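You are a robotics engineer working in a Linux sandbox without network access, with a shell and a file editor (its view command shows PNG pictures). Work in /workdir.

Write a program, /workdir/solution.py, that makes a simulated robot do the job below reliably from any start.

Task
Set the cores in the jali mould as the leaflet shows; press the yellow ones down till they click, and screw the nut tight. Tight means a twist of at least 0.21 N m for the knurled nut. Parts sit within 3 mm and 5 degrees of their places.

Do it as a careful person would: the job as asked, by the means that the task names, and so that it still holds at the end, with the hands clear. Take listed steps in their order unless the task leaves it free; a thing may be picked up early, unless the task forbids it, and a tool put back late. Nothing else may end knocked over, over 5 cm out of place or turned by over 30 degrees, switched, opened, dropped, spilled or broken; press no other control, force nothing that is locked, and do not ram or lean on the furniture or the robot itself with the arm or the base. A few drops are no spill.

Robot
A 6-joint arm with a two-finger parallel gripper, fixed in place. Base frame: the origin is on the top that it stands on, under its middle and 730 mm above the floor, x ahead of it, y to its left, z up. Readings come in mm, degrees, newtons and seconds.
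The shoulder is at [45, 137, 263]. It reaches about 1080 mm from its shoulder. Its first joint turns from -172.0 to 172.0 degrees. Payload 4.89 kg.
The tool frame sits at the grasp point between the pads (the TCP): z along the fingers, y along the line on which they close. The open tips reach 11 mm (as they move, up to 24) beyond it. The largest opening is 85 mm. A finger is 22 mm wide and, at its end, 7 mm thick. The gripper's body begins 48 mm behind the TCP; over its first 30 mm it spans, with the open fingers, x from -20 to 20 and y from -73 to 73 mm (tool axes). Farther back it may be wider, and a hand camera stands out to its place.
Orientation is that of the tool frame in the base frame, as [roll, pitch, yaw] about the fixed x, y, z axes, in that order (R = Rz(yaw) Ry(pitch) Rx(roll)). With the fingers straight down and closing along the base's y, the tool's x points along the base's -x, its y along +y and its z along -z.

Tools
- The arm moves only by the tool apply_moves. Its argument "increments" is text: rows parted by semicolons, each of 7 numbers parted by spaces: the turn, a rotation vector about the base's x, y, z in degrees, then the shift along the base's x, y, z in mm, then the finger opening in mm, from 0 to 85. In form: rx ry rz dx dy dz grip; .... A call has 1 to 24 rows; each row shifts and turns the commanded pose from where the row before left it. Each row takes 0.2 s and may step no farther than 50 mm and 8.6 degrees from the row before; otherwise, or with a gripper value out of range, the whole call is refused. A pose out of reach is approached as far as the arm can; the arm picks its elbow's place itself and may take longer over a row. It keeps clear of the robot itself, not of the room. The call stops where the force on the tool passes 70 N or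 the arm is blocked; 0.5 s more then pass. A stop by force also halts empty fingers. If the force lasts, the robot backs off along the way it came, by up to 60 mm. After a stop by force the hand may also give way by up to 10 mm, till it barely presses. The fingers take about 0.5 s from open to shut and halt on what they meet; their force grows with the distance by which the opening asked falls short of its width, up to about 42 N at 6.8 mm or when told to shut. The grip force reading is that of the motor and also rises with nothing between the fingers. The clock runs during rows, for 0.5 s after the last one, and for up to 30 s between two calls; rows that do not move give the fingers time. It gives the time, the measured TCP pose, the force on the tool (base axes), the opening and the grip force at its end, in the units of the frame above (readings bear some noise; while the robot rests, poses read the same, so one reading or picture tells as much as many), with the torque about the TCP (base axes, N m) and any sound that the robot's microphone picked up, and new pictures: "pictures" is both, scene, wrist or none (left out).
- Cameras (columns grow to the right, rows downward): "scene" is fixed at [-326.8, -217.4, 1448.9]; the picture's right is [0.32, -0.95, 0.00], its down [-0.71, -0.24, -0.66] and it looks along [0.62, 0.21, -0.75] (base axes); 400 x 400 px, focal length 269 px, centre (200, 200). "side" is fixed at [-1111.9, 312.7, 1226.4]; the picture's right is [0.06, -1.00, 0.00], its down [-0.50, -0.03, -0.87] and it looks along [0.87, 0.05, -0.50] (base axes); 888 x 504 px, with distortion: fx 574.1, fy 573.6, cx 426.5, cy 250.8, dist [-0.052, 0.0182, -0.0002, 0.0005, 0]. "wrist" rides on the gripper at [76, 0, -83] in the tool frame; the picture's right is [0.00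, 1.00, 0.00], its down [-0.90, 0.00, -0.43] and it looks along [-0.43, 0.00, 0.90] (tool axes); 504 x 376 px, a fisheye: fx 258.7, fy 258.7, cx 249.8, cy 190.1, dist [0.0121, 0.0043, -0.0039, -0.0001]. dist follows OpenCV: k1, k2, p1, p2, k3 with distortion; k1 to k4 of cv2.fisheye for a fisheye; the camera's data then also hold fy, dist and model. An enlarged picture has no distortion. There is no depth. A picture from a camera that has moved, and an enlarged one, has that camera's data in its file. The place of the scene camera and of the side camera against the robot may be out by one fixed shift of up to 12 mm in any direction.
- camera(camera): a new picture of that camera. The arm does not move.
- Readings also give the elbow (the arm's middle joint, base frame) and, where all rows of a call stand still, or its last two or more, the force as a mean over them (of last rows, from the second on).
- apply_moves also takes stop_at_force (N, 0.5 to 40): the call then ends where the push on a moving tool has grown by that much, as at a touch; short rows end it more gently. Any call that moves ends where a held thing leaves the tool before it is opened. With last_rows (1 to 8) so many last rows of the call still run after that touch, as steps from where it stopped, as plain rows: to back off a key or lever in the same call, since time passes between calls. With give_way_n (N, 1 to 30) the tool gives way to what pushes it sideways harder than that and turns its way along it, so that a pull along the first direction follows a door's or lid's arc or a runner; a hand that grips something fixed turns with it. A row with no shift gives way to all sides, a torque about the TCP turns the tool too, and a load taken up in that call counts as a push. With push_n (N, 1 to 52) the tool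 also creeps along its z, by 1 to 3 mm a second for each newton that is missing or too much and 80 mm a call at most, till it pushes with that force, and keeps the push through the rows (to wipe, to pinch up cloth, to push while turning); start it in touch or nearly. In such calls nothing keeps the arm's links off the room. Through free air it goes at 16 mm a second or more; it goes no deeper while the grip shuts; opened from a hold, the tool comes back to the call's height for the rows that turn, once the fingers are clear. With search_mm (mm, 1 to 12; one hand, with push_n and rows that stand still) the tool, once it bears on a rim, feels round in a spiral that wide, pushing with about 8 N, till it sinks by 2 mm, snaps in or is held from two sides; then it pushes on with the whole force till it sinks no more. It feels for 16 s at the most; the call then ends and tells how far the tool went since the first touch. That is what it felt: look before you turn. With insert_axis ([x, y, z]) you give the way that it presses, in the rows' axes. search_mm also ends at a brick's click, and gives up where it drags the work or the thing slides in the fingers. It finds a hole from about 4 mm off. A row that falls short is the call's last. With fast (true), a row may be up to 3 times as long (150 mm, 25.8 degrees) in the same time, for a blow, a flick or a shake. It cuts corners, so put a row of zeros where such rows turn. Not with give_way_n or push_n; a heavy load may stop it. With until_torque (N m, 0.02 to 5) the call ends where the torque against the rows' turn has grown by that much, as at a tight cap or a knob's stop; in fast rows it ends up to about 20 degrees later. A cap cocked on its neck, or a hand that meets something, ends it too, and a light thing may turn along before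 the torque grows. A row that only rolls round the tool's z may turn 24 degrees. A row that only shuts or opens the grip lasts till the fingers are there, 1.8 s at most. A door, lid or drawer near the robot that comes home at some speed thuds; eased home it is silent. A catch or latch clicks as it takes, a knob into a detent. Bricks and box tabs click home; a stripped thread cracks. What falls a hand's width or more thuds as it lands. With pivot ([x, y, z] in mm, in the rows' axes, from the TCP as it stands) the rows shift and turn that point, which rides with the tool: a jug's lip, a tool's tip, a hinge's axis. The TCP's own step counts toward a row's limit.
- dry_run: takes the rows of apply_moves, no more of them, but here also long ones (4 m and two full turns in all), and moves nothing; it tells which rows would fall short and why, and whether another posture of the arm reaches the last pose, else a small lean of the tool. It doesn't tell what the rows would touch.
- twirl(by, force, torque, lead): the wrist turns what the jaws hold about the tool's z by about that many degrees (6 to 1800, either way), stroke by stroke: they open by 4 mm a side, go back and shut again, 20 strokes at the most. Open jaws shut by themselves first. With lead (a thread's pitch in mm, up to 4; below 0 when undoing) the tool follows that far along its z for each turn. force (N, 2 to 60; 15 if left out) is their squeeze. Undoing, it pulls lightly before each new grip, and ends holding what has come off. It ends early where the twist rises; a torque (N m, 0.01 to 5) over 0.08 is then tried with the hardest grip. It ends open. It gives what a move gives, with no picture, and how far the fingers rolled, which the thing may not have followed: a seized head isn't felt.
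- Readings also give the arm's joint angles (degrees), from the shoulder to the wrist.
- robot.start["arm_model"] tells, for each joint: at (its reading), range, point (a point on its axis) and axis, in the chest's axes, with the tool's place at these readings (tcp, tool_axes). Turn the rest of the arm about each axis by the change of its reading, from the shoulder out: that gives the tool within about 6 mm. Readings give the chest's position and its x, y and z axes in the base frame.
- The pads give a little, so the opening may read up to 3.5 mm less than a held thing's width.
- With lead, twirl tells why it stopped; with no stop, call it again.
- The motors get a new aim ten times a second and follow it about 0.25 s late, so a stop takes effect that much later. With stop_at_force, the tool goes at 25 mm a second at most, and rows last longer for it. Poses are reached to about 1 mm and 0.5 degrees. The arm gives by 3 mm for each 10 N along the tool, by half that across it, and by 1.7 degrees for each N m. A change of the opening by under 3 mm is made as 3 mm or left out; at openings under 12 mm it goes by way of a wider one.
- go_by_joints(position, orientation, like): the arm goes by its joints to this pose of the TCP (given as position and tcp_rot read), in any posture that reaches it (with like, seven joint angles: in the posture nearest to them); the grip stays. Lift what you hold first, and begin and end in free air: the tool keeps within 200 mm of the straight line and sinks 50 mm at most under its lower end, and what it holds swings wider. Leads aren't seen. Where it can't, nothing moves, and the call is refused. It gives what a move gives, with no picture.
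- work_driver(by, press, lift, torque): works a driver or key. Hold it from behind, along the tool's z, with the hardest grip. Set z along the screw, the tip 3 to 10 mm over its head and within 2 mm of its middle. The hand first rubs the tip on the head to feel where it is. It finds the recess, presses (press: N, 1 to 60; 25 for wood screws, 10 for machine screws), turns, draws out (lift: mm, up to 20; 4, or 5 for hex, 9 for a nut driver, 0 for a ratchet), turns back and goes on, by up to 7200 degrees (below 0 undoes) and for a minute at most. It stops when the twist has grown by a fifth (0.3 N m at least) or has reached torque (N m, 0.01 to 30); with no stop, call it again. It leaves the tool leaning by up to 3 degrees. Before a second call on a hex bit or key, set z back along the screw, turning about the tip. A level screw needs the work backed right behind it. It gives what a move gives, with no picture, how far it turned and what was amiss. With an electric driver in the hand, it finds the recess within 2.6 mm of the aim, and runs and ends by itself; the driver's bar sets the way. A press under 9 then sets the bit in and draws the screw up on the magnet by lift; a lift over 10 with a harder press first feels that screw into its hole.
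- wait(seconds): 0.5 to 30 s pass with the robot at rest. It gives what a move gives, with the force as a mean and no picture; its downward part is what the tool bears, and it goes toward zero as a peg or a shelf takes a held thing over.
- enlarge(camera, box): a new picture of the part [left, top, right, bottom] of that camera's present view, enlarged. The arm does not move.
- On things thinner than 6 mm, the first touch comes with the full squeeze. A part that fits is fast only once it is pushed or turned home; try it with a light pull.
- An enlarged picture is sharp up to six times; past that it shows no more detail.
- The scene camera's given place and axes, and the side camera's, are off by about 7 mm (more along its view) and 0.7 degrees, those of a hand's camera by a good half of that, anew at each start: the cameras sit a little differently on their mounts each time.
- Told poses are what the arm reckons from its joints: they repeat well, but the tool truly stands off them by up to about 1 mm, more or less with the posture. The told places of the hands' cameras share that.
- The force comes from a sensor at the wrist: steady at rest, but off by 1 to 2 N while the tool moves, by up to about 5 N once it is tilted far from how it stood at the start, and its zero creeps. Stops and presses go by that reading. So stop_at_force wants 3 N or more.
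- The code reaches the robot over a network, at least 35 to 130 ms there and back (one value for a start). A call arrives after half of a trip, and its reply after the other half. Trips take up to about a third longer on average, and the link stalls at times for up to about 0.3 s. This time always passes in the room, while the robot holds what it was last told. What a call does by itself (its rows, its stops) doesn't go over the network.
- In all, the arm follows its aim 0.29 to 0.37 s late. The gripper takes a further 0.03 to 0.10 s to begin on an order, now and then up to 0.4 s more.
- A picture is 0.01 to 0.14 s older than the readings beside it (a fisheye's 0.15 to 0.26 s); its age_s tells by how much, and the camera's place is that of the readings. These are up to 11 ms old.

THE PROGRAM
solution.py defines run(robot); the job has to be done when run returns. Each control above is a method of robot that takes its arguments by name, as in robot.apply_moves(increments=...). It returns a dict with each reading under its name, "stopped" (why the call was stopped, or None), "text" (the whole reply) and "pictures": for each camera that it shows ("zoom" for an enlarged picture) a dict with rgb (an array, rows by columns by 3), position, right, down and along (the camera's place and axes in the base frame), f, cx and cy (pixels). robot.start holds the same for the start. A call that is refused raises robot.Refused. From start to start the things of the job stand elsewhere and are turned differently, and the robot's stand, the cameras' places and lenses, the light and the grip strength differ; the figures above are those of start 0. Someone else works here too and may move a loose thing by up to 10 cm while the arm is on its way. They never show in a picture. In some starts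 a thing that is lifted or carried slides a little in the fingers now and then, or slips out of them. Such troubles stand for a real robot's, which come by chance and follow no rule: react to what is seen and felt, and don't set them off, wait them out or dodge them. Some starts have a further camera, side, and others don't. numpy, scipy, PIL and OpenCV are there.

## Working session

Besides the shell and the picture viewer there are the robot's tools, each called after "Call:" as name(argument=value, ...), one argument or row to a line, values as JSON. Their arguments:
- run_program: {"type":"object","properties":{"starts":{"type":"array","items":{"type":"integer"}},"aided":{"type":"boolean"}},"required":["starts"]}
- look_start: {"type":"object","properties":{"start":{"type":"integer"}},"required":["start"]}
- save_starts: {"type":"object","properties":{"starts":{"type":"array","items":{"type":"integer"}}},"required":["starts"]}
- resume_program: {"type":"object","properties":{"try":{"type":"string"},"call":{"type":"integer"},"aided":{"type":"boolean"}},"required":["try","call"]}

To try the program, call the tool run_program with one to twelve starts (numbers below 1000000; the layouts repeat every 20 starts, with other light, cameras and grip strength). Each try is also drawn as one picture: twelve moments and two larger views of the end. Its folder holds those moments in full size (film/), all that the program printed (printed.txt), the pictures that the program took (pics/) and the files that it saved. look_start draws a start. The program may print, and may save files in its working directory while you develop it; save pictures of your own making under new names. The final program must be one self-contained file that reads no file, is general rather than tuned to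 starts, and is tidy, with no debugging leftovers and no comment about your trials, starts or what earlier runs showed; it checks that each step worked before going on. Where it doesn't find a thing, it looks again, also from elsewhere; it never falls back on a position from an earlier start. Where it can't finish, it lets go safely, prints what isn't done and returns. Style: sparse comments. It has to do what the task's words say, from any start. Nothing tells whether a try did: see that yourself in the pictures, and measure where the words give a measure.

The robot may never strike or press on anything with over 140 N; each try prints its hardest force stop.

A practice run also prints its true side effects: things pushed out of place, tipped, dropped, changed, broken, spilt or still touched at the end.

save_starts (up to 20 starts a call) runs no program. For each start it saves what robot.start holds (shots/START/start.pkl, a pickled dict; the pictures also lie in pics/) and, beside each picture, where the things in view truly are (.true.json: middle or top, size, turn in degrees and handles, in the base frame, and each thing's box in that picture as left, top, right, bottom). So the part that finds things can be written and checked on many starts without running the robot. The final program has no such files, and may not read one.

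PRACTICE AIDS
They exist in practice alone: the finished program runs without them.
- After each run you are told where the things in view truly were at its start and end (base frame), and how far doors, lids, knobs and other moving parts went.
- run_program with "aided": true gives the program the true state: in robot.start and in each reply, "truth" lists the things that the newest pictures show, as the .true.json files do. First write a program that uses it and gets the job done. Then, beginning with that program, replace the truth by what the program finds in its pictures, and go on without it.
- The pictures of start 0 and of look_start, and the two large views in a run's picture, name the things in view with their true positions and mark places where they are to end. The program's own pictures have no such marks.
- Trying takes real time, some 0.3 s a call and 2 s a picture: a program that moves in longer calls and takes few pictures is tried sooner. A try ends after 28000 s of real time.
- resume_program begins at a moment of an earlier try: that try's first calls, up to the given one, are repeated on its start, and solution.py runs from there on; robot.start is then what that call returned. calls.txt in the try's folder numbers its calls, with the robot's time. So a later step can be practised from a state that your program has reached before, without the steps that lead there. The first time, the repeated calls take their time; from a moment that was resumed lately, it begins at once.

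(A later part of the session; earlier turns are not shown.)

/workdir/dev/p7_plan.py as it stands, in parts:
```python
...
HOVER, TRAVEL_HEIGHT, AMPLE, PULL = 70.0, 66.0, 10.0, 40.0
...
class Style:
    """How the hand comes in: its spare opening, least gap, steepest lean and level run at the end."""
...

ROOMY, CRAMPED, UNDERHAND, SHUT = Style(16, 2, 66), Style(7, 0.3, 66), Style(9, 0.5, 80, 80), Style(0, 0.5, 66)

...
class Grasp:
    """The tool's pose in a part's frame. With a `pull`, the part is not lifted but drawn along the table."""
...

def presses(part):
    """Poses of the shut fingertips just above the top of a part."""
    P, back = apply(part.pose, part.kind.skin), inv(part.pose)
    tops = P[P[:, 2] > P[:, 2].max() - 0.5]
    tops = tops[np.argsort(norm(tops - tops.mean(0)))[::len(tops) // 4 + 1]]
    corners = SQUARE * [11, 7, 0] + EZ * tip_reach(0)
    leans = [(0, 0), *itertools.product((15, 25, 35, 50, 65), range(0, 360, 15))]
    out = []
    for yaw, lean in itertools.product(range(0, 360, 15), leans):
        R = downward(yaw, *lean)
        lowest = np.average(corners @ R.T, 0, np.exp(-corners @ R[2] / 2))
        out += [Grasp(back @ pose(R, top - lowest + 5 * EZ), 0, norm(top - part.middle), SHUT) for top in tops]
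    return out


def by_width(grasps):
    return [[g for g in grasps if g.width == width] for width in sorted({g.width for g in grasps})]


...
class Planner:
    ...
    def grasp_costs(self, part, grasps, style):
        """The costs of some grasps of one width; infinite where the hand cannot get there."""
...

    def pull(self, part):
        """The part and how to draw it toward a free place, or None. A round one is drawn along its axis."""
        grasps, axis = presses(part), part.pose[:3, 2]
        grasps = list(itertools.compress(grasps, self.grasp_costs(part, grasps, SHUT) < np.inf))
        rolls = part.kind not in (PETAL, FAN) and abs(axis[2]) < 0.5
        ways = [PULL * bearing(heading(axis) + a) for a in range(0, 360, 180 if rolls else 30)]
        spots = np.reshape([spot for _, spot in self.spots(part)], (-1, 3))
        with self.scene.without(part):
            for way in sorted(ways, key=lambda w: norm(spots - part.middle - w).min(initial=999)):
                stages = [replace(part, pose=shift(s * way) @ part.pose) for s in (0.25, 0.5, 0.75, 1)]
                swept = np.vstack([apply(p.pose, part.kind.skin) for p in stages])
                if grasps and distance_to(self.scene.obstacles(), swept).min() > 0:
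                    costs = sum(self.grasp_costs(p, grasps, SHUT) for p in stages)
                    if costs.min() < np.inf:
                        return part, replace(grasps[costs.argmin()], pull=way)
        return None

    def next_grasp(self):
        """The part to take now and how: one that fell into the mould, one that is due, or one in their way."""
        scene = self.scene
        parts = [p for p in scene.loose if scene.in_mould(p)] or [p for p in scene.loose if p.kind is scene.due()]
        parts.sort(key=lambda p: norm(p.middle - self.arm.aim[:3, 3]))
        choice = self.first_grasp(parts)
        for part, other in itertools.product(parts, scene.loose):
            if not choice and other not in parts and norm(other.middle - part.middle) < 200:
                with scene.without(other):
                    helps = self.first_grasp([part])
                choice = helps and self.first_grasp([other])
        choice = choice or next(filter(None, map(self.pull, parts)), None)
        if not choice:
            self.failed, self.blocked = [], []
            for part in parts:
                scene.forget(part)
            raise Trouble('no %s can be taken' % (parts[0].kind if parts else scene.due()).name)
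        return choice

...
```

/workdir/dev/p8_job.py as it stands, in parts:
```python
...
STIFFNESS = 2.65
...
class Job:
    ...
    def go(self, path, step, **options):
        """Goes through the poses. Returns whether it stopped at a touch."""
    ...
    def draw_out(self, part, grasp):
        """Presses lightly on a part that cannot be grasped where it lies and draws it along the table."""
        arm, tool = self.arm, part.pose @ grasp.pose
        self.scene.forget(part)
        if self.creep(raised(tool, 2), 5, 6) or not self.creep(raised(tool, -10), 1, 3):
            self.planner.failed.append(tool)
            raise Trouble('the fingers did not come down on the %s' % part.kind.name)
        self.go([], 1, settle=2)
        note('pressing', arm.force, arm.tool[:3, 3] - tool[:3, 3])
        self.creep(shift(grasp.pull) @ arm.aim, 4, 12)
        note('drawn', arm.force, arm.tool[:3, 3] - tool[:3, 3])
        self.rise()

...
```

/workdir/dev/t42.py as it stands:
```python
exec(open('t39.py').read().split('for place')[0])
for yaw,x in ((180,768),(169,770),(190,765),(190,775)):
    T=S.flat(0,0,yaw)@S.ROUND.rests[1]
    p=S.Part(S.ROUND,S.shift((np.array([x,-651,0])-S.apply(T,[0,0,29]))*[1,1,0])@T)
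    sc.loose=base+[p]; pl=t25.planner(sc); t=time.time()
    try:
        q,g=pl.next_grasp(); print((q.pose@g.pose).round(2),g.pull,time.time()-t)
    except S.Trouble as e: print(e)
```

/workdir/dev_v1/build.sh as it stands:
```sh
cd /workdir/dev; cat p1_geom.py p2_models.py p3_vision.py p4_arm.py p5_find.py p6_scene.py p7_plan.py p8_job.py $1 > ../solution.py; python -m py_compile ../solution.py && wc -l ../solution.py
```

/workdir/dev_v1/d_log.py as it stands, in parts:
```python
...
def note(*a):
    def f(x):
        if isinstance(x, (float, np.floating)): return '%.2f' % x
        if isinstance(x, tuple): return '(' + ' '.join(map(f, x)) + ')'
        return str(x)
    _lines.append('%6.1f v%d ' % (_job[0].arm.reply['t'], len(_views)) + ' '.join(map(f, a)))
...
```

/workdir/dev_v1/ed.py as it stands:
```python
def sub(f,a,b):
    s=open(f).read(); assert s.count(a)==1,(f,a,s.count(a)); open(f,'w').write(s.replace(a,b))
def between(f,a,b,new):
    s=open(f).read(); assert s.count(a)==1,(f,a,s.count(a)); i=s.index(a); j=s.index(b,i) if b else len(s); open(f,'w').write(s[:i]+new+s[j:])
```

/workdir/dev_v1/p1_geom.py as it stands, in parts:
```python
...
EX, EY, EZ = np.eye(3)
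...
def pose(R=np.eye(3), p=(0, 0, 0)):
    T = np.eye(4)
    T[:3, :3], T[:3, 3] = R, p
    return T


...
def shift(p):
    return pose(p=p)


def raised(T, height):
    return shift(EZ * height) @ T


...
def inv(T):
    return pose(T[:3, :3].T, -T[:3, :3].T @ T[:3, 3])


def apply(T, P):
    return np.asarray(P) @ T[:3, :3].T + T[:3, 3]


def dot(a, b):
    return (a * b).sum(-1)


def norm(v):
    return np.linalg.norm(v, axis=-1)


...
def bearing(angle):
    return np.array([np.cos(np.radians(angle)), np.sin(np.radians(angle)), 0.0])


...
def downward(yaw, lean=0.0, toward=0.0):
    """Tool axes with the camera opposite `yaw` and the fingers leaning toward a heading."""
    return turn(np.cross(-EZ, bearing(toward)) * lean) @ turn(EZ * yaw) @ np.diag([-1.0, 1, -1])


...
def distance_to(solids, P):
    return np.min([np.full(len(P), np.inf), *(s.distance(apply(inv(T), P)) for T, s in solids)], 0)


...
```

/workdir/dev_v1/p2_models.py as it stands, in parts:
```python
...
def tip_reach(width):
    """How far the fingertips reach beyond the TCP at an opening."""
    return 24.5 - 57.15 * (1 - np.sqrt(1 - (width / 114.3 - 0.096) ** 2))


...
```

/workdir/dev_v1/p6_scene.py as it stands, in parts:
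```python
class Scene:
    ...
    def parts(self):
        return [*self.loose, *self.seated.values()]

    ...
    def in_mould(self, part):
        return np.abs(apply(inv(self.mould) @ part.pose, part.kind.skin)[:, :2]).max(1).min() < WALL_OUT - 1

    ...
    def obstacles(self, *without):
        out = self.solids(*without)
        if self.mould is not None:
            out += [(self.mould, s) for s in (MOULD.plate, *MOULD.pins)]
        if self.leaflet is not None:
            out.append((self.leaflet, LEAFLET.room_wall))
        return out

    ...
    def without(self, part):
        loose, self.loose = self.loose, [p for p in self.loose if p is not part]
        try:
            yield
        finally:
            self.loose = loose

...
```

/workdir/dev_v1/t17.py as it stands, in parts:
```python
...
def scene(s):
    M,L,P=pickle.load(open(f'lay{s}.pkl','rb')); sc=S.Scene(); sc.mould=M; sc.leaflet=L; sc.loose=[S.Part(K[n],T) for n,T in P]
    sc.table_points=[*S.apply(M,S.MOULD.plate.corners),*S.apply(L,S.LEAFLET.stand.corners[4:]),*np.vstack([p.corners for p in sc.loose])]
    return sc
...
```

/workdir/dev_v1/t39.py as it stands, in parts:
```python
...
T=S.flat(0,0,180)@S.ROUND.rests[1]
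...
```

```bash
cd /workdir/dev && cat d_drop.py && PYTHONPATH=. python - <<'E'
from ed import *
f='p8_job.py'
sub(f,'''        self.go([], 1, settle=2)
        note('pressing',''','''        self.go([raised(arm.aim, -6 / STIFFNESS)], 2, settle=2)
        note('pressing',''')
E
cat > d_pull.py <<'E'


# ---- practice only: draw each part once before it is taken
_next, _pulled = Planner.next_grasp, {}
def _n(self):
    part, grasp = _next(self)
    key = (part.kind.name, len(self.scene.seated), round(part.pose[2, 2]))
    if key not in _pulled and not self.scene.in_mould(part) and (part.pose[2, 2] < 0.9 or not any(k[0] == key[0] and k[2] == 1 for k in _pulled)):
        _pulled[key] = 1
        choice = self.pull(part)
        note('PULL', key, part.middle, choice and (choice[1].pull, (part.pose @ choice[1].pose)[:3, 2], 'goal', part.middle + choice[1].pull))
        if choice: return choice
    return part, grasp
Planner.next_grasp = _n
E
sh build.sh "d_log.py d_drop.py d_pull.py"
```

```text
# ---- practice only: let parts fall on purpose
_glide, _dest = Job.glide, Planner.destination
_st = {}
def _d(self, part, grasp):
    m = _dest(self, part, grasp); _st['move'] = m; return m
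Planner.destination = _d
def _g(self, path, step=20, settle=3):
    if 'rng' not in _st:
        _st['rng'] = np.random.default_rng(int(abs(np.asarray(self.robot.start['pictures']['wrist']['rgb']).sum())))
        _st['at'] = set(_st['rng'].choice(14, DROPS, replace=False).tolist())
    m, rng, n = _st.get('move'), _st['rng'], len(self.scene.seated)
    if not (self.kind and step == 45 and m and m.seat is not None and n in _st['at']):
        return _glide(self, path, step, settle)
    _st['move'] = None
    arm = self.arm; rows = arm.steps(list(path), 45, 8); rows += [(np.zeros(6), rows[-1][1])] * 5
    d = np.array([np.abs(apply(inv(self.scene.mould), T[:3, 3])[:2]).max() for _, T in rows[:-3]])
    if not (d < 150).any(): return _glide(self, path, step, settle)
    _st['at'].discard(n)
    k = int(rng.choice(np.flatnonzero(d < 150))) + 1
    rows = rows[:k + 3]; grips = [0] * k + [self.grasp.width + 7] * 2 + [0]
    while rows:
        cut = len(rows) if len(rows) <= 24 else min(24, len(rows) - 10)
        arm.read(self.robot.apply_moves(increments='; '.join(' '.join('%.2f' % v for v in (*r, g)) for (r, _), g in zip(rows[:cut], grips))))
        rows, grips = rows[cut:], grips[cut:]
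    arm.aim = arm.tool; arm.move([], settle=3)
    note('INJECTED', self.kind.name)
    self.go([], 1, settle=1)
    return self.travel(path[-1])
Job.glide = _g
DROPS = 4
2193 ../solution.py
```

Call:
run_program(
  starts=[55,48],
  aided=true,
)

```text
start 55: the program ran to its end; ended at 1791 s after 839 calls; force stops 0; side effects: none; picture: runs/030_start55/film.png
truly, at the start (base frame, mm): petal core middle [938.0, -176.0, 29.0], turned -15.0 degrees; petal core middle [933.0, -352.0, 29.0], turned -29.0 degrees; petal core middle [649.0, -110.0, 29.0], turned -161.0 degrees; petal core middle [745.0, -464.0, 29.0], turned 5.0 degrees; fan core middle [101.0, -342.0, 29.0], turned 162.0 degrees; fan core middle [441.0, -128.0, 29.0], turned -77.0 degrees; fan core middle [305.0, -257.0, 29.0], turned 133.0 degrees; fan core middle [100.0, -459.0, 29.0], turned -88.0 degrees; centre core middle [265.0, -391.0, 26.0], turned -108.0 degrees; small round core middle [692.0, -285.0, 12.0], turned -179.0 degrees; small round core middle [772.0, -403.0, 12.0], turned -11.0 degrees; small round core middle [744.0, -207.0, 12.0], turned 127.0 degrees; small round core middle [789.0, -560.0, 12.0], turned 53.0 degrees; knurled nut middle [470.0, -520.0, 8.0], turned -90.0 degrees; leaflet middle [524.0, -662.0, 133.0], turned -179.0 degrees; jali mould middle [500.0, -340.0, 37.0], turned -180.0 degrees
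truly, at the end (base frame, mm): petal core middle [437.0, -276.0, 33.0], turned -45.0 degrees; petal core middle [437.0, -403.0, 33.0], turned -135.0 degrees; petal core middle [564.0, -276.0, 33.0], turned -135.0 degrees; petal core middle [564.0, -403.0, 33.0], turned -45.0 degrees; fan core middle [500.0, -247.0, 33.0], turned -180.0 degrees; fan core middle [407.0, -340.0, 33.0], turned -89.0 degrees; fan core middle [593.0, -340.0, 33.0], turned 90.0 degrees; fan core middle [500.0, -433.0, 33.0], turned 0.0 degrees; centre core middle [500.0, -340.0, 30.0], turned -78.0 degrees; small round core middle [500.0, -287.0, 33.0], turned 174.0 degrees; small round core middle [500.0, -393.0, 33.0], turned -62.0 degrees; small round core middle [553.0, -340.0, 33.0], turned -157.0 degrees; small round core middle [447.0, -340.0, 33.0], turned -165.0 degrees; knurled nut middle [500.0, -340.0, 64.0], turned -93.0 degrees; jali mould middle [500.0, -340.0, 37.0], turned -180.0 degrees; leaflet middle [524.0, -662.0, 133.0], turned -179.0 degrees
seated 14 t 1790.6 cpu 491 troubles 4

start 48: the program ran to its end; ended at 1598 s after 732 calls; force stops 0; side effects: none; picture: runs/030_start48/film.png
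truly, at the start (base frame, mm): petal core middle [766.0, -119.0, 29.0], turned -106.0 degrees; petal core middle [767.0, -365.0, 29.0], turned -169.0 degrees; petal core middle [959.0, -214.0, 29.0], turned -152.0 degrees; petal core middle [747.0, -526.0, 29.0], turned 91.0 degrees; fan core middle [322.0, -224.0, 29.0], turned 130.0 degrees; fan core middle [458.0, -98.0, 29.0], turned 45.0 degrees; fan core middle [305.0, -389.0, 29.0], turned 161.0 degrees; fan core middle [322.0, -463.0, 29.0], turned -27.0 degrees; centre core middle [142.0, -449.0, 26.0], turned -71.0 degrees; small round core middle [874.0, -489.0, 12.0], turned 154.0 degrees; small round core middle [899.0, -413.0, 12.0], turned 125.0 degrees; small round core middle [765.0, -282.0, 12.0], turned -157.0 degrees; small round core middle [856.0, -198.0, 12.0], turned 94.0 degrees; knurled nut middle [354.0, -140.0, 8.0], turned -132.0 degrees
truly, at the end (base frame, mm): petal core middle [613.0, -276.0, 33.0], turned -135.0 degrees; petal core middle [613.0, -403.0, 33.0], turned 135.0 degrees; petal core middle [486.0, -276.0, 33.0], turned 135.0 degrees; petal core middle [486.0, -403.0, 33.0], turned 45.0 degrees; fan core middle [550.0, -246.0, 33.0], turned -180.0 degrees; fan core middle [643.0, -339.0, 33.0], turned 90.0 degrees; fan core middle [457.0, -339.0, 33.0], turned -90.0 degrees; fan core middle [550.0, -432.0, 33.0], turned 0.0 degrees; centre core middle [549.0, -339.0, 30.0], turned -11.0 degrees; small round core middle [549.0, -392.0, 33.0], turned -20.0 degrees; small round core middle [496.0, -339.0, 33.0], turned 20.0 degrees; small round core middle [602.0, -339.0, 33.0], turned 113.0 degrees; small round core middle [549.0, -286.0, 33.0], turned 107.0 degrees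; knurled nut middle [549.0, -339.0, 64.0], turned -162.0 degrees; jali mould middle [549.0, -339.0, 37.0], turned 180.0 degrees; leaflet middle [463.0, -664.0, 133.0], turned -179.0 degrees
seated 14 t 1598.2 cpu 379 troubles 5
```

```bash
cd /workdir/runs && for r in 030_start55 030_start48; do echo $r; grep -A5 "PULL" $r/notes.txt | grep "PULL\|pressing\|drawn\|examined\|TROUBLE\|studied" | cut -c1-175 | sed 's/  */ /g'; grep "TROUBLE" $r/notes.txt | cut -c1-140; done
```

```text
030_start55
 36.9 v12 PULL (centre core 0 1) [ 265.55 -391.73 20.8 ] ([-40. 0. 0.] [ 0. 0. -1.] goal [ 225.55 -391.73 20.8 ])
 69.7 v14 examined centre core [ 265.78 -391.32 20.8 ] ([ 265.43 -391.27 20.8 ] 0.96) 0 0 False
 78.1 v14 pressing [-0.63 0.84 5.53] [ 0.19 -0.02 -5.44]
 80.8 v14 drawn [ 1.4 -0.4 4.9] [-39.61 -0.42 -5.34]
 88.2 v17 examined centre core [ 226.71 -391.42 20.8 ] ([ 226.61 -391.5 20.8 ] 0.96) 48 16 False
 119.1 v23 PULL (knurled nut 1 1) [ 470.31 -520.07 8. ] ([40. 0. 0.] [ 0. 0. -1.] goal [ 510.31 -520.07 8. ])
 151.6 v25 examined knurled nut [ 470.68 -519.79 8. ] ([ 470.69 -519.89 8. ] 0.99) 0 0 False
 159.9 v25 pressing [-0.85 0.97 4.11] [ 0.57 0.15 -5.54]
 162.6 v25 drawn [-0.1 -0.3 -0.1] [39.77 0.15 -8.34]
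 170.0 v28 examined knurled nut [ 496.41 -532.93 8. ] ([ 496.5 -532.94 8. ] 0.98) 29 16 False
 376.0 v37 PULL (yellow core 2 0) [ 697.04 -284.77 12. ] ([39.99 0.88 0. ] [-0. -0. -1.] goal [ 737.03 -283.89 12. ])
 408.5 v39 examined yellow core [ 697.46 -285.13 12. ] ([ 697.16 -285.13 12. ] 0.97) 0 0 False
 416.8 v39 pressing [-0.28 -0.59 3.52] [ 0.49 -0.38 -5.74]
 419.8 v39 drawn [0.6 1.3 3. ] [40.39 1.02 -7.34]
 428.2 v42 examined yellow core [ 705.21 -287.77 12. ] ([ 705.37 -287.63 12. ] 1.00) 24 16 False
 454.6 v46 PULL (yellow core 2 1) [ 719.89 -320. 23.2 ] ([-20. 34.64 0. ] [ 0. 0. -1.] goal [ 699.89 -285.36 23.2 ])
 487.9 v48 examined yellow core [ 719.43 -320.57 23.2 ] ([ 719.54 -320.43 23.2 ] 0.99) 0 0 False
 496.2 v48 pressing [0.36 0.22 3.95] [ 0.26 -0.07 -5.04]
 498.9 v48 drawn [1.2 0.5 0.7] [-19.94 34.63 -7.44]
 508.6 v51 examined yellow core [ 750.01 -210.96 12. ] ([ 749.87 -210.99 12. ] 0.98) 14 16 False
 618.5 v71 PULL (yellow core 3 0) [ 738.3 -248.83 12. ] ([ 24.64 -31.51 0. ] [-0. 0. -1.] goal [ 762.94 -280.34 12. ])
 651.0 v73 examined yellow core [ 738.3 -248.83 12. ] ([ 737.58 -248.22 12. ] 0.99) 0 0 False
 659.5 v73 pressing [-0.07 1.46 3.98] [ 0.49 -0.45 -5.84]
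 662.4 v73 drawn [ 0.9 0.8 -0.9] [ 24.69 -32.05 -8.34]
 670.9 v76 examined yellow core [ 734.41 -264.28 12. ] ([ 734.81 -264.41 12. ] 0.89) 24 16 False
 730.5 v87 PULL (yellow core 4 0) [ 765.88 -402.15 12. ] ([-39.21 7.93 0. ] [-0. 0. -1.] goal [ 726.68 -394.22 12. ])
 763.7 v89 examined yellow core [ 765.49 -401.39 12. ] ([ 765.75 -401.43 12. ] 0.97) 0 0 False
 772.1 v89 pressing [-0.25 0.42 3.79] [ 0.19 -0.08 -5.74]
 775.0 v89 drawn [ 2.8 -1. 4. ] [-39.11 7.32 -5.84]
 783.7 v92 examined yellow core [ 752.34 -400.4 12. ] ([ 752.46 -400.34 12. ] 1.00) 58 16 False
 925.0 v119 PULL (yellow core 5 0) [ 786.33 -563.81 12. ] ([23.99 32. 0. ] [ 0.07 -0.25 -0.97] goal [ 810.32 -531.81 12. ])
 942.1 v121 examined yellow core [ 785.14 -564.39 12. ] ([ 785.43 -564.3 12. ] 0.99) 0 0 False
 950.3 v121 pressing [0.51 0.05 3.14] [ 0.28 0.11 -5.34]
 953.2 v121 drawn [-0.2 -0.2 -1.2] [24.08 32.81 -7.64]
 963.9 v124 examined yellow core [ 784.84 -563.27 12. ] ([ 784.81 -563.54 12. ] 0.98) 24 16 False
1058.3 v141 PULL (petal core 6 1) [ 649.59 -110.56 23.2 ] ([ 34.64 -20. 0. ] [ 0. 0. -1.] goal [ 684.23 -130.56 23.2 ])
1091.2 v143 examined petal core [ 649.64 -110.91 23.2 ] ([ 649.54 -110.63 23.2 ] 0.98) 0 0 False
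1099.3 v143 pressing [0.42 1.28 4.21] [ 0.29 0.26 -5.24]
1102.2 v143 drawn [-1.4 1.9 6. ] [ 34.49 -19.24 -5.24]
1109.3 v146 examined petal core [ 680.57 -128.59 23.2 ] ([ 680.51 -128.44 23.2 ] 0.90) 14 16 False
1254.9 v182 PULL (fan core 10 1) [ 306.05 -255.44 23.2 ] ([-34.64 -20. 0. ] [-0.18 0.18 -0.97] goal [ 271.41 -275.44 23.2 ])
1287.3 v184 examined fan core [ 306.05 -255.44 23.2 ] ([ 305.76 -255.69 23.2 ] 0.90) 0 0 False
1295.5 v184 pressing [0.42 2.68 6.08] [ 0.36 0.42 -4.94]
1298.2 v184 drawn [2.6 2.1 6. ] [-33.64 -19.88 -5.14]
1304.9 v187 examined fan core [ 272.34 -275.76 23.2 ] ([ 272.53 -275.54 23.2 ] 0.95) 14 16 False
1436.5 v212 PULL (fan core 11 0) [ 760.26 -301.46 16. ] ([-39.97 1.59 0. ] [-0. 0. -1.] goal [ 720.29 -299.87 16. ])
1491.6 v218 studied [('fan core', array([ 760.5, -301.8, 15.6]), array([-0.49, 0.87, 0. ]), 0.9)]
1491.6 v218 examined fan core [ 759.73 -301.81 16. ] None 0 0 False
1501.3 v220 examined fan core [ 760.5 -301.83 15.57] ([ 760.5 -301.83 15.57] 0.90) 14 16 False
1619.5 v246 PULL (fan core 13 0) [ 352.04 -515.86 12. ] None
1653.4 v252 studied [('fan core', array([ 352.7, -515.4, 13.5]), array([ 0.6 , -0.8 , -0.05]), 0.83)]
1653.4 v252 examined fan core [ 352.95 -515.52 12. ] None 14 16 False
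1665.2 v254 examined fan core [ 352.73 -515.41 13.5 ] ([ 352.73 -515.41 13.5 ] 0.83) 14 16 False
 555.6 v59 TROUBLE Trouble('the yellow core slipped out') [ 552.4 -340.2  140.4] 0.00
 857.4 v106 TROUBLE Trouble('the yellow core slipped out') [ 500.1 -394.1  140.4] 0.00
1319.9 v189 TROUBLE Trouble('the fan core slipped out') [ 500.  -244.   140.5] 0.00
1431.5 v211 TROUBLE Trouble('the fan core slipped out') [ 500.4 -435.5  140.9] 0.00
030_start48
 36.5 v12 PULL (centre core 0 1) [ 142.27 -448.34 20.8 ] ([34.64 20. 0. ] [ 0. 0. -1.] goal [ 176.91 -428.34 20.8 ])
 70.4 v14 examined centre core [ 142.69 -448.3 20.8 ] ([ 142.39 -448.25 20.8 ] 0.91) 0 0 False
 79.2 v14 pressing [0.29 1.38 6.06] [-0.37 -0.33 -5.74]
 82.2 v14 drawn [-1.4 -1.2 4.8] [33.93 19.17 -5.64]
 89.8 v17 examined centre core [ 176.91 -428.99 20.8 ] ([ 176.6 -428.98 20.8 ] 0.90) 48 16 False
 122.7 v23 PULL (knurled nut 1 1) [ 353.92 -140.12 8. ] ([ 34.64 -20. 0. ] [-0.13 0.22 -0.97] goal [ 388.56 -160.12 8. ])
 147.6 v25 examined knurled nut [ 353.47 -139.71 8. ] ([ 353.64 -139.69 8. ] 0.99) 0 0 False
 156.1 v25 pressing [ 1.03 -2.35 5.42] [ 0.68 -1.13 -5.84]
 158.9 v25 drawn [-0.1 -0.1 0.3] [ 34.58 -19.93 -8.04]
 166.4 v28 examined knurled nut [ 353.14 -139.42 8. ] ([ 353.28 -139.38 8. ] 0.99) 29 16 False
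 373.8 v37 PULL (yellow core 2 0) [ 770.9 -278.95 12. ] ([-37.11 -14.93 0. ] [ 0. 0. -1.] goal [ 733.79 -293.88 12. ])
 406.4 v39 examined yellow core [ 770.74 -278.94 12. ] ([ 770.28 -279.05 12. ] 0.95) 0 0 False
 415.1 v39 pressing [-0.11 -0.28 4.63] [ 0.31 0.04 -5.64]
 417.9 v39 drawn [0.7 0. 0.3] [-37.29 -14.56 -8.04]
 426.3 v42 examined yellow core [ 767.15 -281.22 12. ] ([ 767.33 -281.11 12. ] 1.00) 24 16 False
 453.6 v46 PULL (yellow core 2 1) [ 620.24 -139.74 23.2 ] ([40. 0. 0.] [ 0. 0. -1.] goal [ 660.24 -139.74 23.2 ])
 487.0 v48 examined yellow core [ 620.13 -139.97 23.2 ] ([ 620.17 -139.74 23.2 ] 0.98) 0 0 False
 495.5 v48 pressing [0.21 0.88 5.42] [ 0.27 0.13 -5.24]
 498.3 v48 drawn [-0.4 0.4 0.1] [39.57 0.63 -7.54]
 506.1 v51 examined yellow core [ 663.99 -114.06 12. ] ([ 664.15 -113.85 12. ] 0.98) 14 16 False
 628.1 v73 PULL (yellow core 3 0) [ 856.14 -202.64 12. ] ([ 2.51 -39.92 0. ] [-0. -0. -1.] goal [ 858.65 -242.56 12. ])
 659.8 v75 examined yellow core [ 856.18 -202.76 12. ] ([ 856.15 -202.76 12. ] 1.00) 0 0 False
 668.7 v75 pressing [-0.16 0.08 4.49] [ 1.02 0.11 -5.54]
 671.5 v75 drawn [-0.1 0.2 0.6] [ 3.02 -39.59 -8.04]
 685.7 v78 examined yellow core [ 863.88 -209.08 12. ] ([ 863.82 -208.93 12. ] 0.97) 24 16 False
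 770.2 v91 PULL (yellow core 4 0) [ 902.2 -416.83 12. ] ([-22.66 32.96 0. ] [ 0.22 0.13 -0.97] goal [ 879.54 -383.87 12. ])
 789.0 v93 examined yellow core [ 902.28 -417.16 12. ] ([ 902.26 -417.04 12. ] 0.99) 0 0 False
 797.5 v93 pressing [-2.03 0.26 4.59] [-0.52 0.08 -5.54]
 800.5 v93 drawn [-0.8 -0.7 0.3] [-23.92 33.08 -7.94]
 810.9 v96 examined yellow core [ 899.73 -418.11 12. ] ([ 899.87 -418.2 12. ] 0.97) 24 16 False
 876.3 v107 PULL (yellow core 5 0) [ 878.89 -490.07 12. ] ([-35.82 17.79 0. ] [ 0.26 0. -0.97] goal [ 843.06 -472.28 12. ])
 893.1 v109 examined yellow core [ 879.27 -490.97 12. ] ([ 879.49 -490.75 12. ] 0.98) 0 0 False
 901.7 v109 pressing [-1.48 -0.09 4.46] [-1.16 -0.05 -5.64]
 904.7 v109 drawn [ 1.1 -2.1 6.7] [-35.76 16.35 -3.44]
 912.5 v112 examined yellow core [ 853.55 -477.15 12. ] ([ 853.96 -477.23 12. ] 0.99) 24 16 False
 975.0 v123 PULL (petal core 6 1) [ 766.29 -364.57 23.2 ] ([ 0. 40. 0.] [ 0. 0. -1.] goal [ 766.29 -324.57 23.2 ])
1007.5 v125 examined petal core [ 766.29 -364.57 23.2 ] ([ 766.6 -364.39 23.2 ] 0.96) 0 0 False
1015.0 v125 TROUBLE Trouble('the fingers did not come down on the petal core') [ 759.7 -361.9 76.5] 0.00
1023.9 v128 examined petal core [ 826.72 -300.99 23.2 ] ([ 826.72 -300.9 23.2 ] 0.90) 14 16 False
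1221.3 v173 PULL (fan core 10 1) [ 323.8 -222.28 23.2 ] ([ -0. -40. 0.] [ 0. 0.26 -0.97] goal [ 323.8 -262.28 23.2 ])
1253.8 v175 examined fan core [ 323.68 -222.19 23.2 ] ([ 323.84 -222.29 23.2 ] 0.95) 0 0 False
1262.2 v175 pressing [-1.59 0.28 7.32] [-0.2 -0.65 -6.04]
1263.4 v175 drawn [-0.9 -1.7 1.5] [-0.4 -1.85 -6.64]
1270.3 v178 examined fan core [ 323.18 -219.65 23.2 ] ([ 323.14 -219.88 23.2 ] 0.93) 14 16 False
1382.3 v205 PULL (fan core 13 0) [ 312.84 -271.27 16. ] ([24.33 31.75 0. ] [-0.22 -0.13 -0.97] goal [ 337.17 -239.52 16. ])
1415.2 v207 examined fan core [ 312.63 -271.43 16. ] ([ 312.57 -271.3 16. ] 0.90) 0 0 False
1424.1 v207 pressing [ 0.94 -0.28 1.03] [ 0.44 0.06 -8.54]
1427.1 v207 drawn [ 0.1 -0.4 0.3] [24.74 31.86 -8.44]
1437.6 v210 examined fan core [ 305.36 -269.98 16. ] ([ 305.42 -270.2 16. ] 0.86) 14 16 False
 554.3 v59 TROUBLE Trouble('the yellow core slipped out') [ 602.5 -338.9  140.7] 0.00
1015.0 v125 TROUBLE Trouble('the fingers did not come down on the petal core') [ 759.7 -361.9   76.5] 0.00
1160.8 v160 TROUBLE Trouble('the petal core slipped out') [ 486.6 -275.4  140.9] 0.00
1346.7 v196 TROUBLE Trouble('the fan core slipped out') [ 434.7 -349.3  140.6] 0.00
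1485.2 v218 TROUBLE Trouble('the fan core slipped out') [ 454.7 -339.3  141.1] 0.00
```

```bash
cd /workdir/dev && PYTHONPATH=. python - <<'E'
from ed import *
f='p7_plan.py'
between(f,'    def pull(self, part):','    def next_grasp(self):','''    def pull(self, part):
        """The part and how to draw it away from obstacles and toward a free place, or None."""
        grasps, solids = presses(part), self.scene.obstacles(part)
        grasps = list(itertools.compress(grasps, self.grasp_costs(part, grasps, SHUT) < np.inf))
        spots, skin = np.reshape([spot for _, spot in self.spots(part)], (-1, 3)), apply(part.pose, part.kind.skin)
        shares = (0.25, 0.5, 0.75, 1)

        def gap(way):
            return min(distance_to(solids, skin + s * way).min() for s in shares)

        ways = [way for way in (PULL * bearing(a) for a in range(0, 360, 30)) if grasps and gap(way) > 0]
        ways.sort(key=lambda way: norm(spots - part.middle - way).min(initial=999) - 8 * min(gap(way), 40))
        with self.scene.without(part):
            for way in ways:
                stages = [replace(part, pose=shift(s * way) @ part.pose) for s in shares]
                costs = sum(self.grasp_costs(stage, grasps, SHUT) for stage in stages)
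                if costs.min() < np.inf:
                    return part, replace(grasps[costs.argmin()], pull=way)
        return None

''')
E
python t42.py | grep -v "^ *\[\[\? *-\?[01]\.[0-9]* .*\]$"; cp d_res55.py d_res55b.py; cat >> d_res55b.py <<'E'
_first, _count = Planner.first_grasp, [0]
_draw = Job.draw_out
def _dr(self, part, grasp):
    _count[0] += 1; note('PULL', part.middle, part.pose[:3, 2], grasp.pull, (part.pose @ grasp.pose)[:3, 1:3].T.ravel()); return _draw(self, part, grasp)
Job.draw_out = _dr
def _f(self, parts):
    c = _first(self, parts); note('graspable', bool(c), parts[0].middle)
    return c if _count[0] >= 4 else None
Planner.first_grasp = _f
E
sh build.sh "d_log.py d_res55b.py"
```

```text
 [   0.      0.      0.      1.  ]] [34.64 20.    0.  ] 5.865224599838257
 [   0.      0.      0.      1.  ]] [34.64 20.    0.  ] 5.953177452087402
 [   0.      0.      0.      1.  ]] [34.64 20.    0.  ] 6.187281370162964
 [   0.      0.      0.      1.  ]] [34.64 20.    0.  ] 6.008442640304565
2177 ../solution.py
```

Call:
resume_program(
  try="027_start55",
  call=248,
  aided=true,
)

```text
start 55: the program ran to its end; ended at 801 s after 134 calls; force stops 0; side effects: none; picture: runs/031_start55/film.png
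truly, at the start (base frame, mm): petal core middle [938.0, -176.0, 29.0], turned -15.0 degrees; petal core middle [933.0, -352.0, 29.0], turned -29.0 degrees; petal core middle [649.0, -110.0, 29.0], turned -161.0 degrees; petal core middle [745.0, -464.0, 29.0], turned 5.0 degrees; fan core middle [101.0, -342.0, 29.0], turned 162.0 degrees; fan core middle [441.0, -128.0, 29.0], turned -77.0 degrees; fan core middle [305.0, -257.0, 29.0], turned 133.0 degrees; fan core middle [100.0, -459.0, 29.0], turned -88.0 degrees; centre core middle [265.0, -391.0, 26.0], turned -108.0 degrees; small round core middle [692.0, -285.0, 12.0], turned -179.0 degrees; small round core middle [772.0, -403.0, 12.0], turned -11.0 degrees; small round core middle [744.0, -207.0, 12.0], turned 127.0 degrees; small round core middle [789.0, -560.0, 12.0], turned 53.0 degrees; knurled nut middle [470.0, -520.0, 8.0], turned -90.0 degrees; leaflet middle [524.0, -662.0, 133.0], turned -179.0 degrees; jali mould middle [500.0, -340.0, 37.0], turned -180.0 degrees
truly, at the end (base frame, mm): petal core middle [938.0, -176.0, 29.0], turned -15.0 degrees; petal core middle [933.0, -352.0, 29.0], turned -29.0 degrees; petal core middle [649.0, -110.0, 29.0], turned -161.0 degrees; petal core middle [745.0, -464.0, 29.0], turned 5.0 degrees; fan core middle [101.0, -342.0, 29.0], turned 162.0 degrees; fan core middle [441.0, -128.0, 29.0], turned -77.0 degrees; fan core middle [305.0, -257.0, 29.0], turned 133.0 degrees; fan core middle [100.0, -459.0, 29.0], turned -88.0 degrees; centre core middle [499.0, -339.0, 30.0], turned -63.0 degrees; small round core middle [553.0, -339.0, 33.0], turned 47.0 degrees; small round core middle [500.0, -392.0, 33.0], turned -130.0 degrees; small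 round core middle [500.0, -286.0, 33.0], turned -119.0 degrees; small round core middle [447.0, -339.0, 33.0], turned -155.0 degrees; knurled nut middle [500.0, -339.0, 64.0], turned -94.0 degrees; jali mould middle [500.0, -339.0, 37.0], turned 180.0 degrees; leaflet middle [521.0, -663.0, 133.0], turned -179.0 degrees
seated 6 t 801.0 cpu 36 troubles 3
```

```bash
cd /workdir/runs/031_start55 && head -40 notes.txt | cut -c1-200
```

```text
 532.2 v1 graspable False [ 763.24 -657.13   12.  ]
 532.2 v1 graspable False [ 763.24 -657.13   12.  ]
 541.9 v3 examined yellow core [ 763.24 -657.13   12.  ] ([ 763.24 -657.13   12.  ] 0.85) 0 0 False
 541.9 v3 PULL [ 763.24 -657.13   12.  ] [0.2  0.98 0.  ] [34.64 20.    0.  ] [ 0.    0.91 -0.42 -0.   -0.42 -0.91]
 550.2 v3 pressing [-0.85 -0.42  2.78] [-0.09  0.65 -6.83]
 553.1 v3 drawn [ 0.1 -0.9 -1.2] [34.31 19.95 -9.23]
 563.7 v6 study [ 763.24 -657.13   30.  ] 150 2
 563.7 v6 studied [('yellow core', array([ 779.8, -665.2,   10.9]), array([ 0.11,  0.99, -0.04]), 0.88)]
 563.7 v6 graspable True [ 779.76 -665.18   10.89]
 563.7 v6 TROUBLE Trouble('no clear way for the arm') [ 757.  -489.2  236.8] 85.30
 569.8 v6 graspable True [ 779.76 -665.18   10.89]
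 575.8 v8 there 1.00 (1.00 1.00) 1.22
 575.8 v8 examined yellow core [ 779.76 -665.18   10.89] ([ 780.75 -664.2    12.  ] 0.98) 0 0 False
 575.8 v8 graspable True [ 780.75 -664.2    12.  ]
 580.5 v10 examined yellow core [ 780.75 -664.2    12.  ] ([ 780.55 -663.98   12.  ] 0.95) 0 0 False
 580.5 v10 PULL [ 780.55 -663.98   12.  ] [0.12 0.99 0.  ] [20.   34.64  0.  ] [-0.28 -0.89  0.37  0.11 -0.41 -0.91]
 589.1 v10 pressing [0.59 0.49 2.39] [-0.18 -0.33 -6.32]
 592.0 v10 drawn [ 0.1 -0.7 -0.4] [20.22 34.67 -8.62]
 620.1 v15 study [ 780.55 -663.98   30.  ] 150 4
 620.1 v15 studied [('yellow core', array([ 782.3, -667.2,   11.5]), array([ 0.17,  0.98, -0.01]), 0.71)]
 620.1 v15 graspable True [ 782.26 -667.2    11.48]
 620.1 v15 TROUBLE Trouble('no clear way for the arm') [ 690.4 -522.8  236.7] 85.30
 626.7 v15 graspable True [ 782.26 -667.2    11.48]
 635.1 v17 examined yellow core [ 782.26 -667.2    11.48] ([ 782.26 -667.2    11.48] 0.71) 0 0 False
 635.1 v17 PULL [ 782.26 -667.2    11.48] [ 0.17  0.98 -0.01] [20.   34.64  0.  ] [-1.    0.    0.    0.   -0.77 -0.64]
 639.3 v17 TROUBLE Trouble('the fingers did not come down on the yellow core') [ 785.9 -646.5   55.4] 0.00
 662.2 v21 study [ 782.26 -667.2    30.  ] 150 4
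 662.2 v21 studied [('yellow core', array([ 782.1, -666.9,   11.6]), array([ 0.18,  0.98, -0.  ]), 0.87)]
 662.2 v21 graspable True [ 782.06 -666.93   11.62]
 668.4 v23 there 0.98 (1.00 1.00) 0.96
 668.4 v23 examined yellow core [ 782.06 -666.93   11.62] ([ 782.91 -666.52   12.  ] 0.98) 0 0 False
 668.4 v23 PULL [ 782.91 -666.52   12.  ] [0.19 0.98 0.  ] [20.   34.64  0.  ] [-0.3  -0.82  0.49  0.15 -0.55 -0.82]
 676.9 v23 pressing [-0.3   0.49  2.6 ] [-0.2  -0.04 -7.14]
 679.8 v23 drawn [ 0.3  0.7 -1.7] [19.5  34.26 -9.54]
 707.5 v28 study [ 782.91 -666.52   30.  ] 150 4
 707.5 v28 studied [('yellow core', array([ 757.3, -665.2,   12.2]), array([ 0.16,  0.99, -0.02]), 0.84)]
 707.5 v28 graspable False [ 757.31 -665.24   12.16]
 716.0 v30 examined yellow core [ 757.31 -665.24   12.16] ([ 757.31 -665.24   12.16] 0.84) 0 0 False
 716.0 v30 PULL [ 757.31 -665.24   12.16] [ 0.16  0.99 -0.02] [34.64 20.    0.  ] [-0.    0.91 -0.42 -0.   -0.42 -0.91]
 724.3 v30 pressing [-0.77  0.8   2.67] [ 0.53  0.3  -6.93]
```

```bash
cd /workdir/dev && PYTHONPATH=. python - <<'E'
from ed import *
f='p7_plan.py'
between(f,'def presses(part):','def by_width(grasps):','''def presses(part):
    """Poses of the shut fingertips with a level edge just above a part's top, best across its axis."""
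    P, back = apply(part.pose, part.kind.skin), inv(part.pose)
    tops = P[P[:, 2] > P[:, 2].max() - 0.5]
    tops = tops[np.argsort(norm(tops - tops.mean(0)))[::len(tops) // 4 + 1]]
    out = []
    for lean, toward, spin in itertools.product((15, 20, 25, 30, 40, 50, 64), range(0, 360, 10), range(0, 360, 90)):
        R = downward(toward + spin, lean, toward)
        edge = R @ (EZ * tip_reach(0) - np.sign(R[2].round(3)) * [11, 7, 0])
        cost = 30 * abs(dot(bearing(toward + 90), part.pose[:3, 2]))
        out += [Grasp(back @ pose(R, top - edge + 5 * EZ), 0, cost + norm(top - part.middle), SHUT) for top in tops]
    return out


''')
sub(f,'Style(0, 0.5, 66)','Style(0, 2, 66)')
E
python t42.py | grep -v "^ *\[\[\? *-\?[01]\.[0-9]* .*\]$"; sh build.sh "d_log.py d_res55b.py"
```

```text
 [   0.      0.      0.      1.  ]] [34.64 20.    0.  ] 4.894594669342041
 [   0.      0.      0.      1.  ]] [34.64 20.    0.  ] 4.754741907119751
 [   0.      0.      0.      1.  ]] [34.64 20.    0.  ] 4.910443067550659
 [   0.      0.      0.      1.  ]] [34.64 20.    0.  ] 4.763295650482178
2176 ../solution.py
```

Call:
resume_program(
  try="027_start55",
  call=248,
  aided=true,
)

```text
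start 55: the program ran to its end; ended at 960 s after 196 calls; force stops 0; side effects: none; picture: runs/032_start55/film.png
truly, at the start (base frame, mm): petal core middle [938.0, -176.0, 29.0], turned -15.0 degrees; petal core middle [933.0, -352.0, 29.0], turned -29.0 degrees; petal core middle [649.0, -110.0, 29.0], turned -161.0 degrees; petal core middle [745.0, -464.0, 29.0], turned 5.0 degrees; fan core middle [101.0, -342.0, 29.0], turned 162.0 degrees; fan core middle [441.0, -128.0, 29.0], turned -77.0 degrees; fan core middle [305.0, -257.0, 29.0], turned 133.0 degrees; fan core middle [100.0, -459.0, 29.0], turned -88.0 degrees; centre core middle [265.0, -391.0, 26.0], turned -108.0 degrees; small round core middle [692.0, -285.0, 12.0], turned -179.0 degrees; small round core middle [772.0, -403.0, 12.0], turned -11.0 degrees; small round core middle [744.0, -207.0, 12.0], turned 127.0 degrees; small round core middle [789.0, -560.0, 12.0], turned 53.0 degrees; knurled nut middle [470.0, -520.0, 8.0], turned -90.0 degrees; leaflet middle [524.0, -662.0, 133.0], turned -179.0 degrees; jali mould middle [500.0, -340.0, 37.0], turned -180.0 degrees
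truly, at the end (base frame, mm): petal core middle [938.0, -176.0, 29.0], turned -15.0 degrees; petal core middle [933.0, -352.0, 29.0], turned -29.0 degrees; petal core middle [649.0, -110.0, 29.0], turned -161.0 degrees; petal core middle [745.0, -464.0, 29.0], turned 5.0 degrees; fan core middle [101.0, -342.0, 29.0], turned 162.0 degrees; fan core middle [441.0, -128.0, 29.0], turned -77.0 degrees; fan core middle [305.0, -257.0, 29.0], turned 133.0 degrees; fan core middle [100.0, -459.0, 29.0], turned -88.0 degrees; centre core middle [499.0, -339.0, 30.0], turned -63.0 degrees; small round core middle [553.0, -339.0, 33.0], turned 47.0 degrees; small round core middle [500.0, -392.0, 33.0], turned -130.0 degrees; small round core middle [720.0, -354.0, 12.0], turned 13.0 degrees; knurled nut middle [500.0, -339.0, 64.0], turned -94.0 degrees; jali mould middle [500.0, -339.0, 37.0], turned 180.0 degrees; leaflet middle [524.0, -662.0, 133.0], turned -179.0 degrees
Not done: seat 1 x yellow core, seat 4 x petal core, seat 4 x fan core, inspect the mould. Last trouble: no clear way for the arm
seated 5 t 960.4 cpu 71 troubles 16
```

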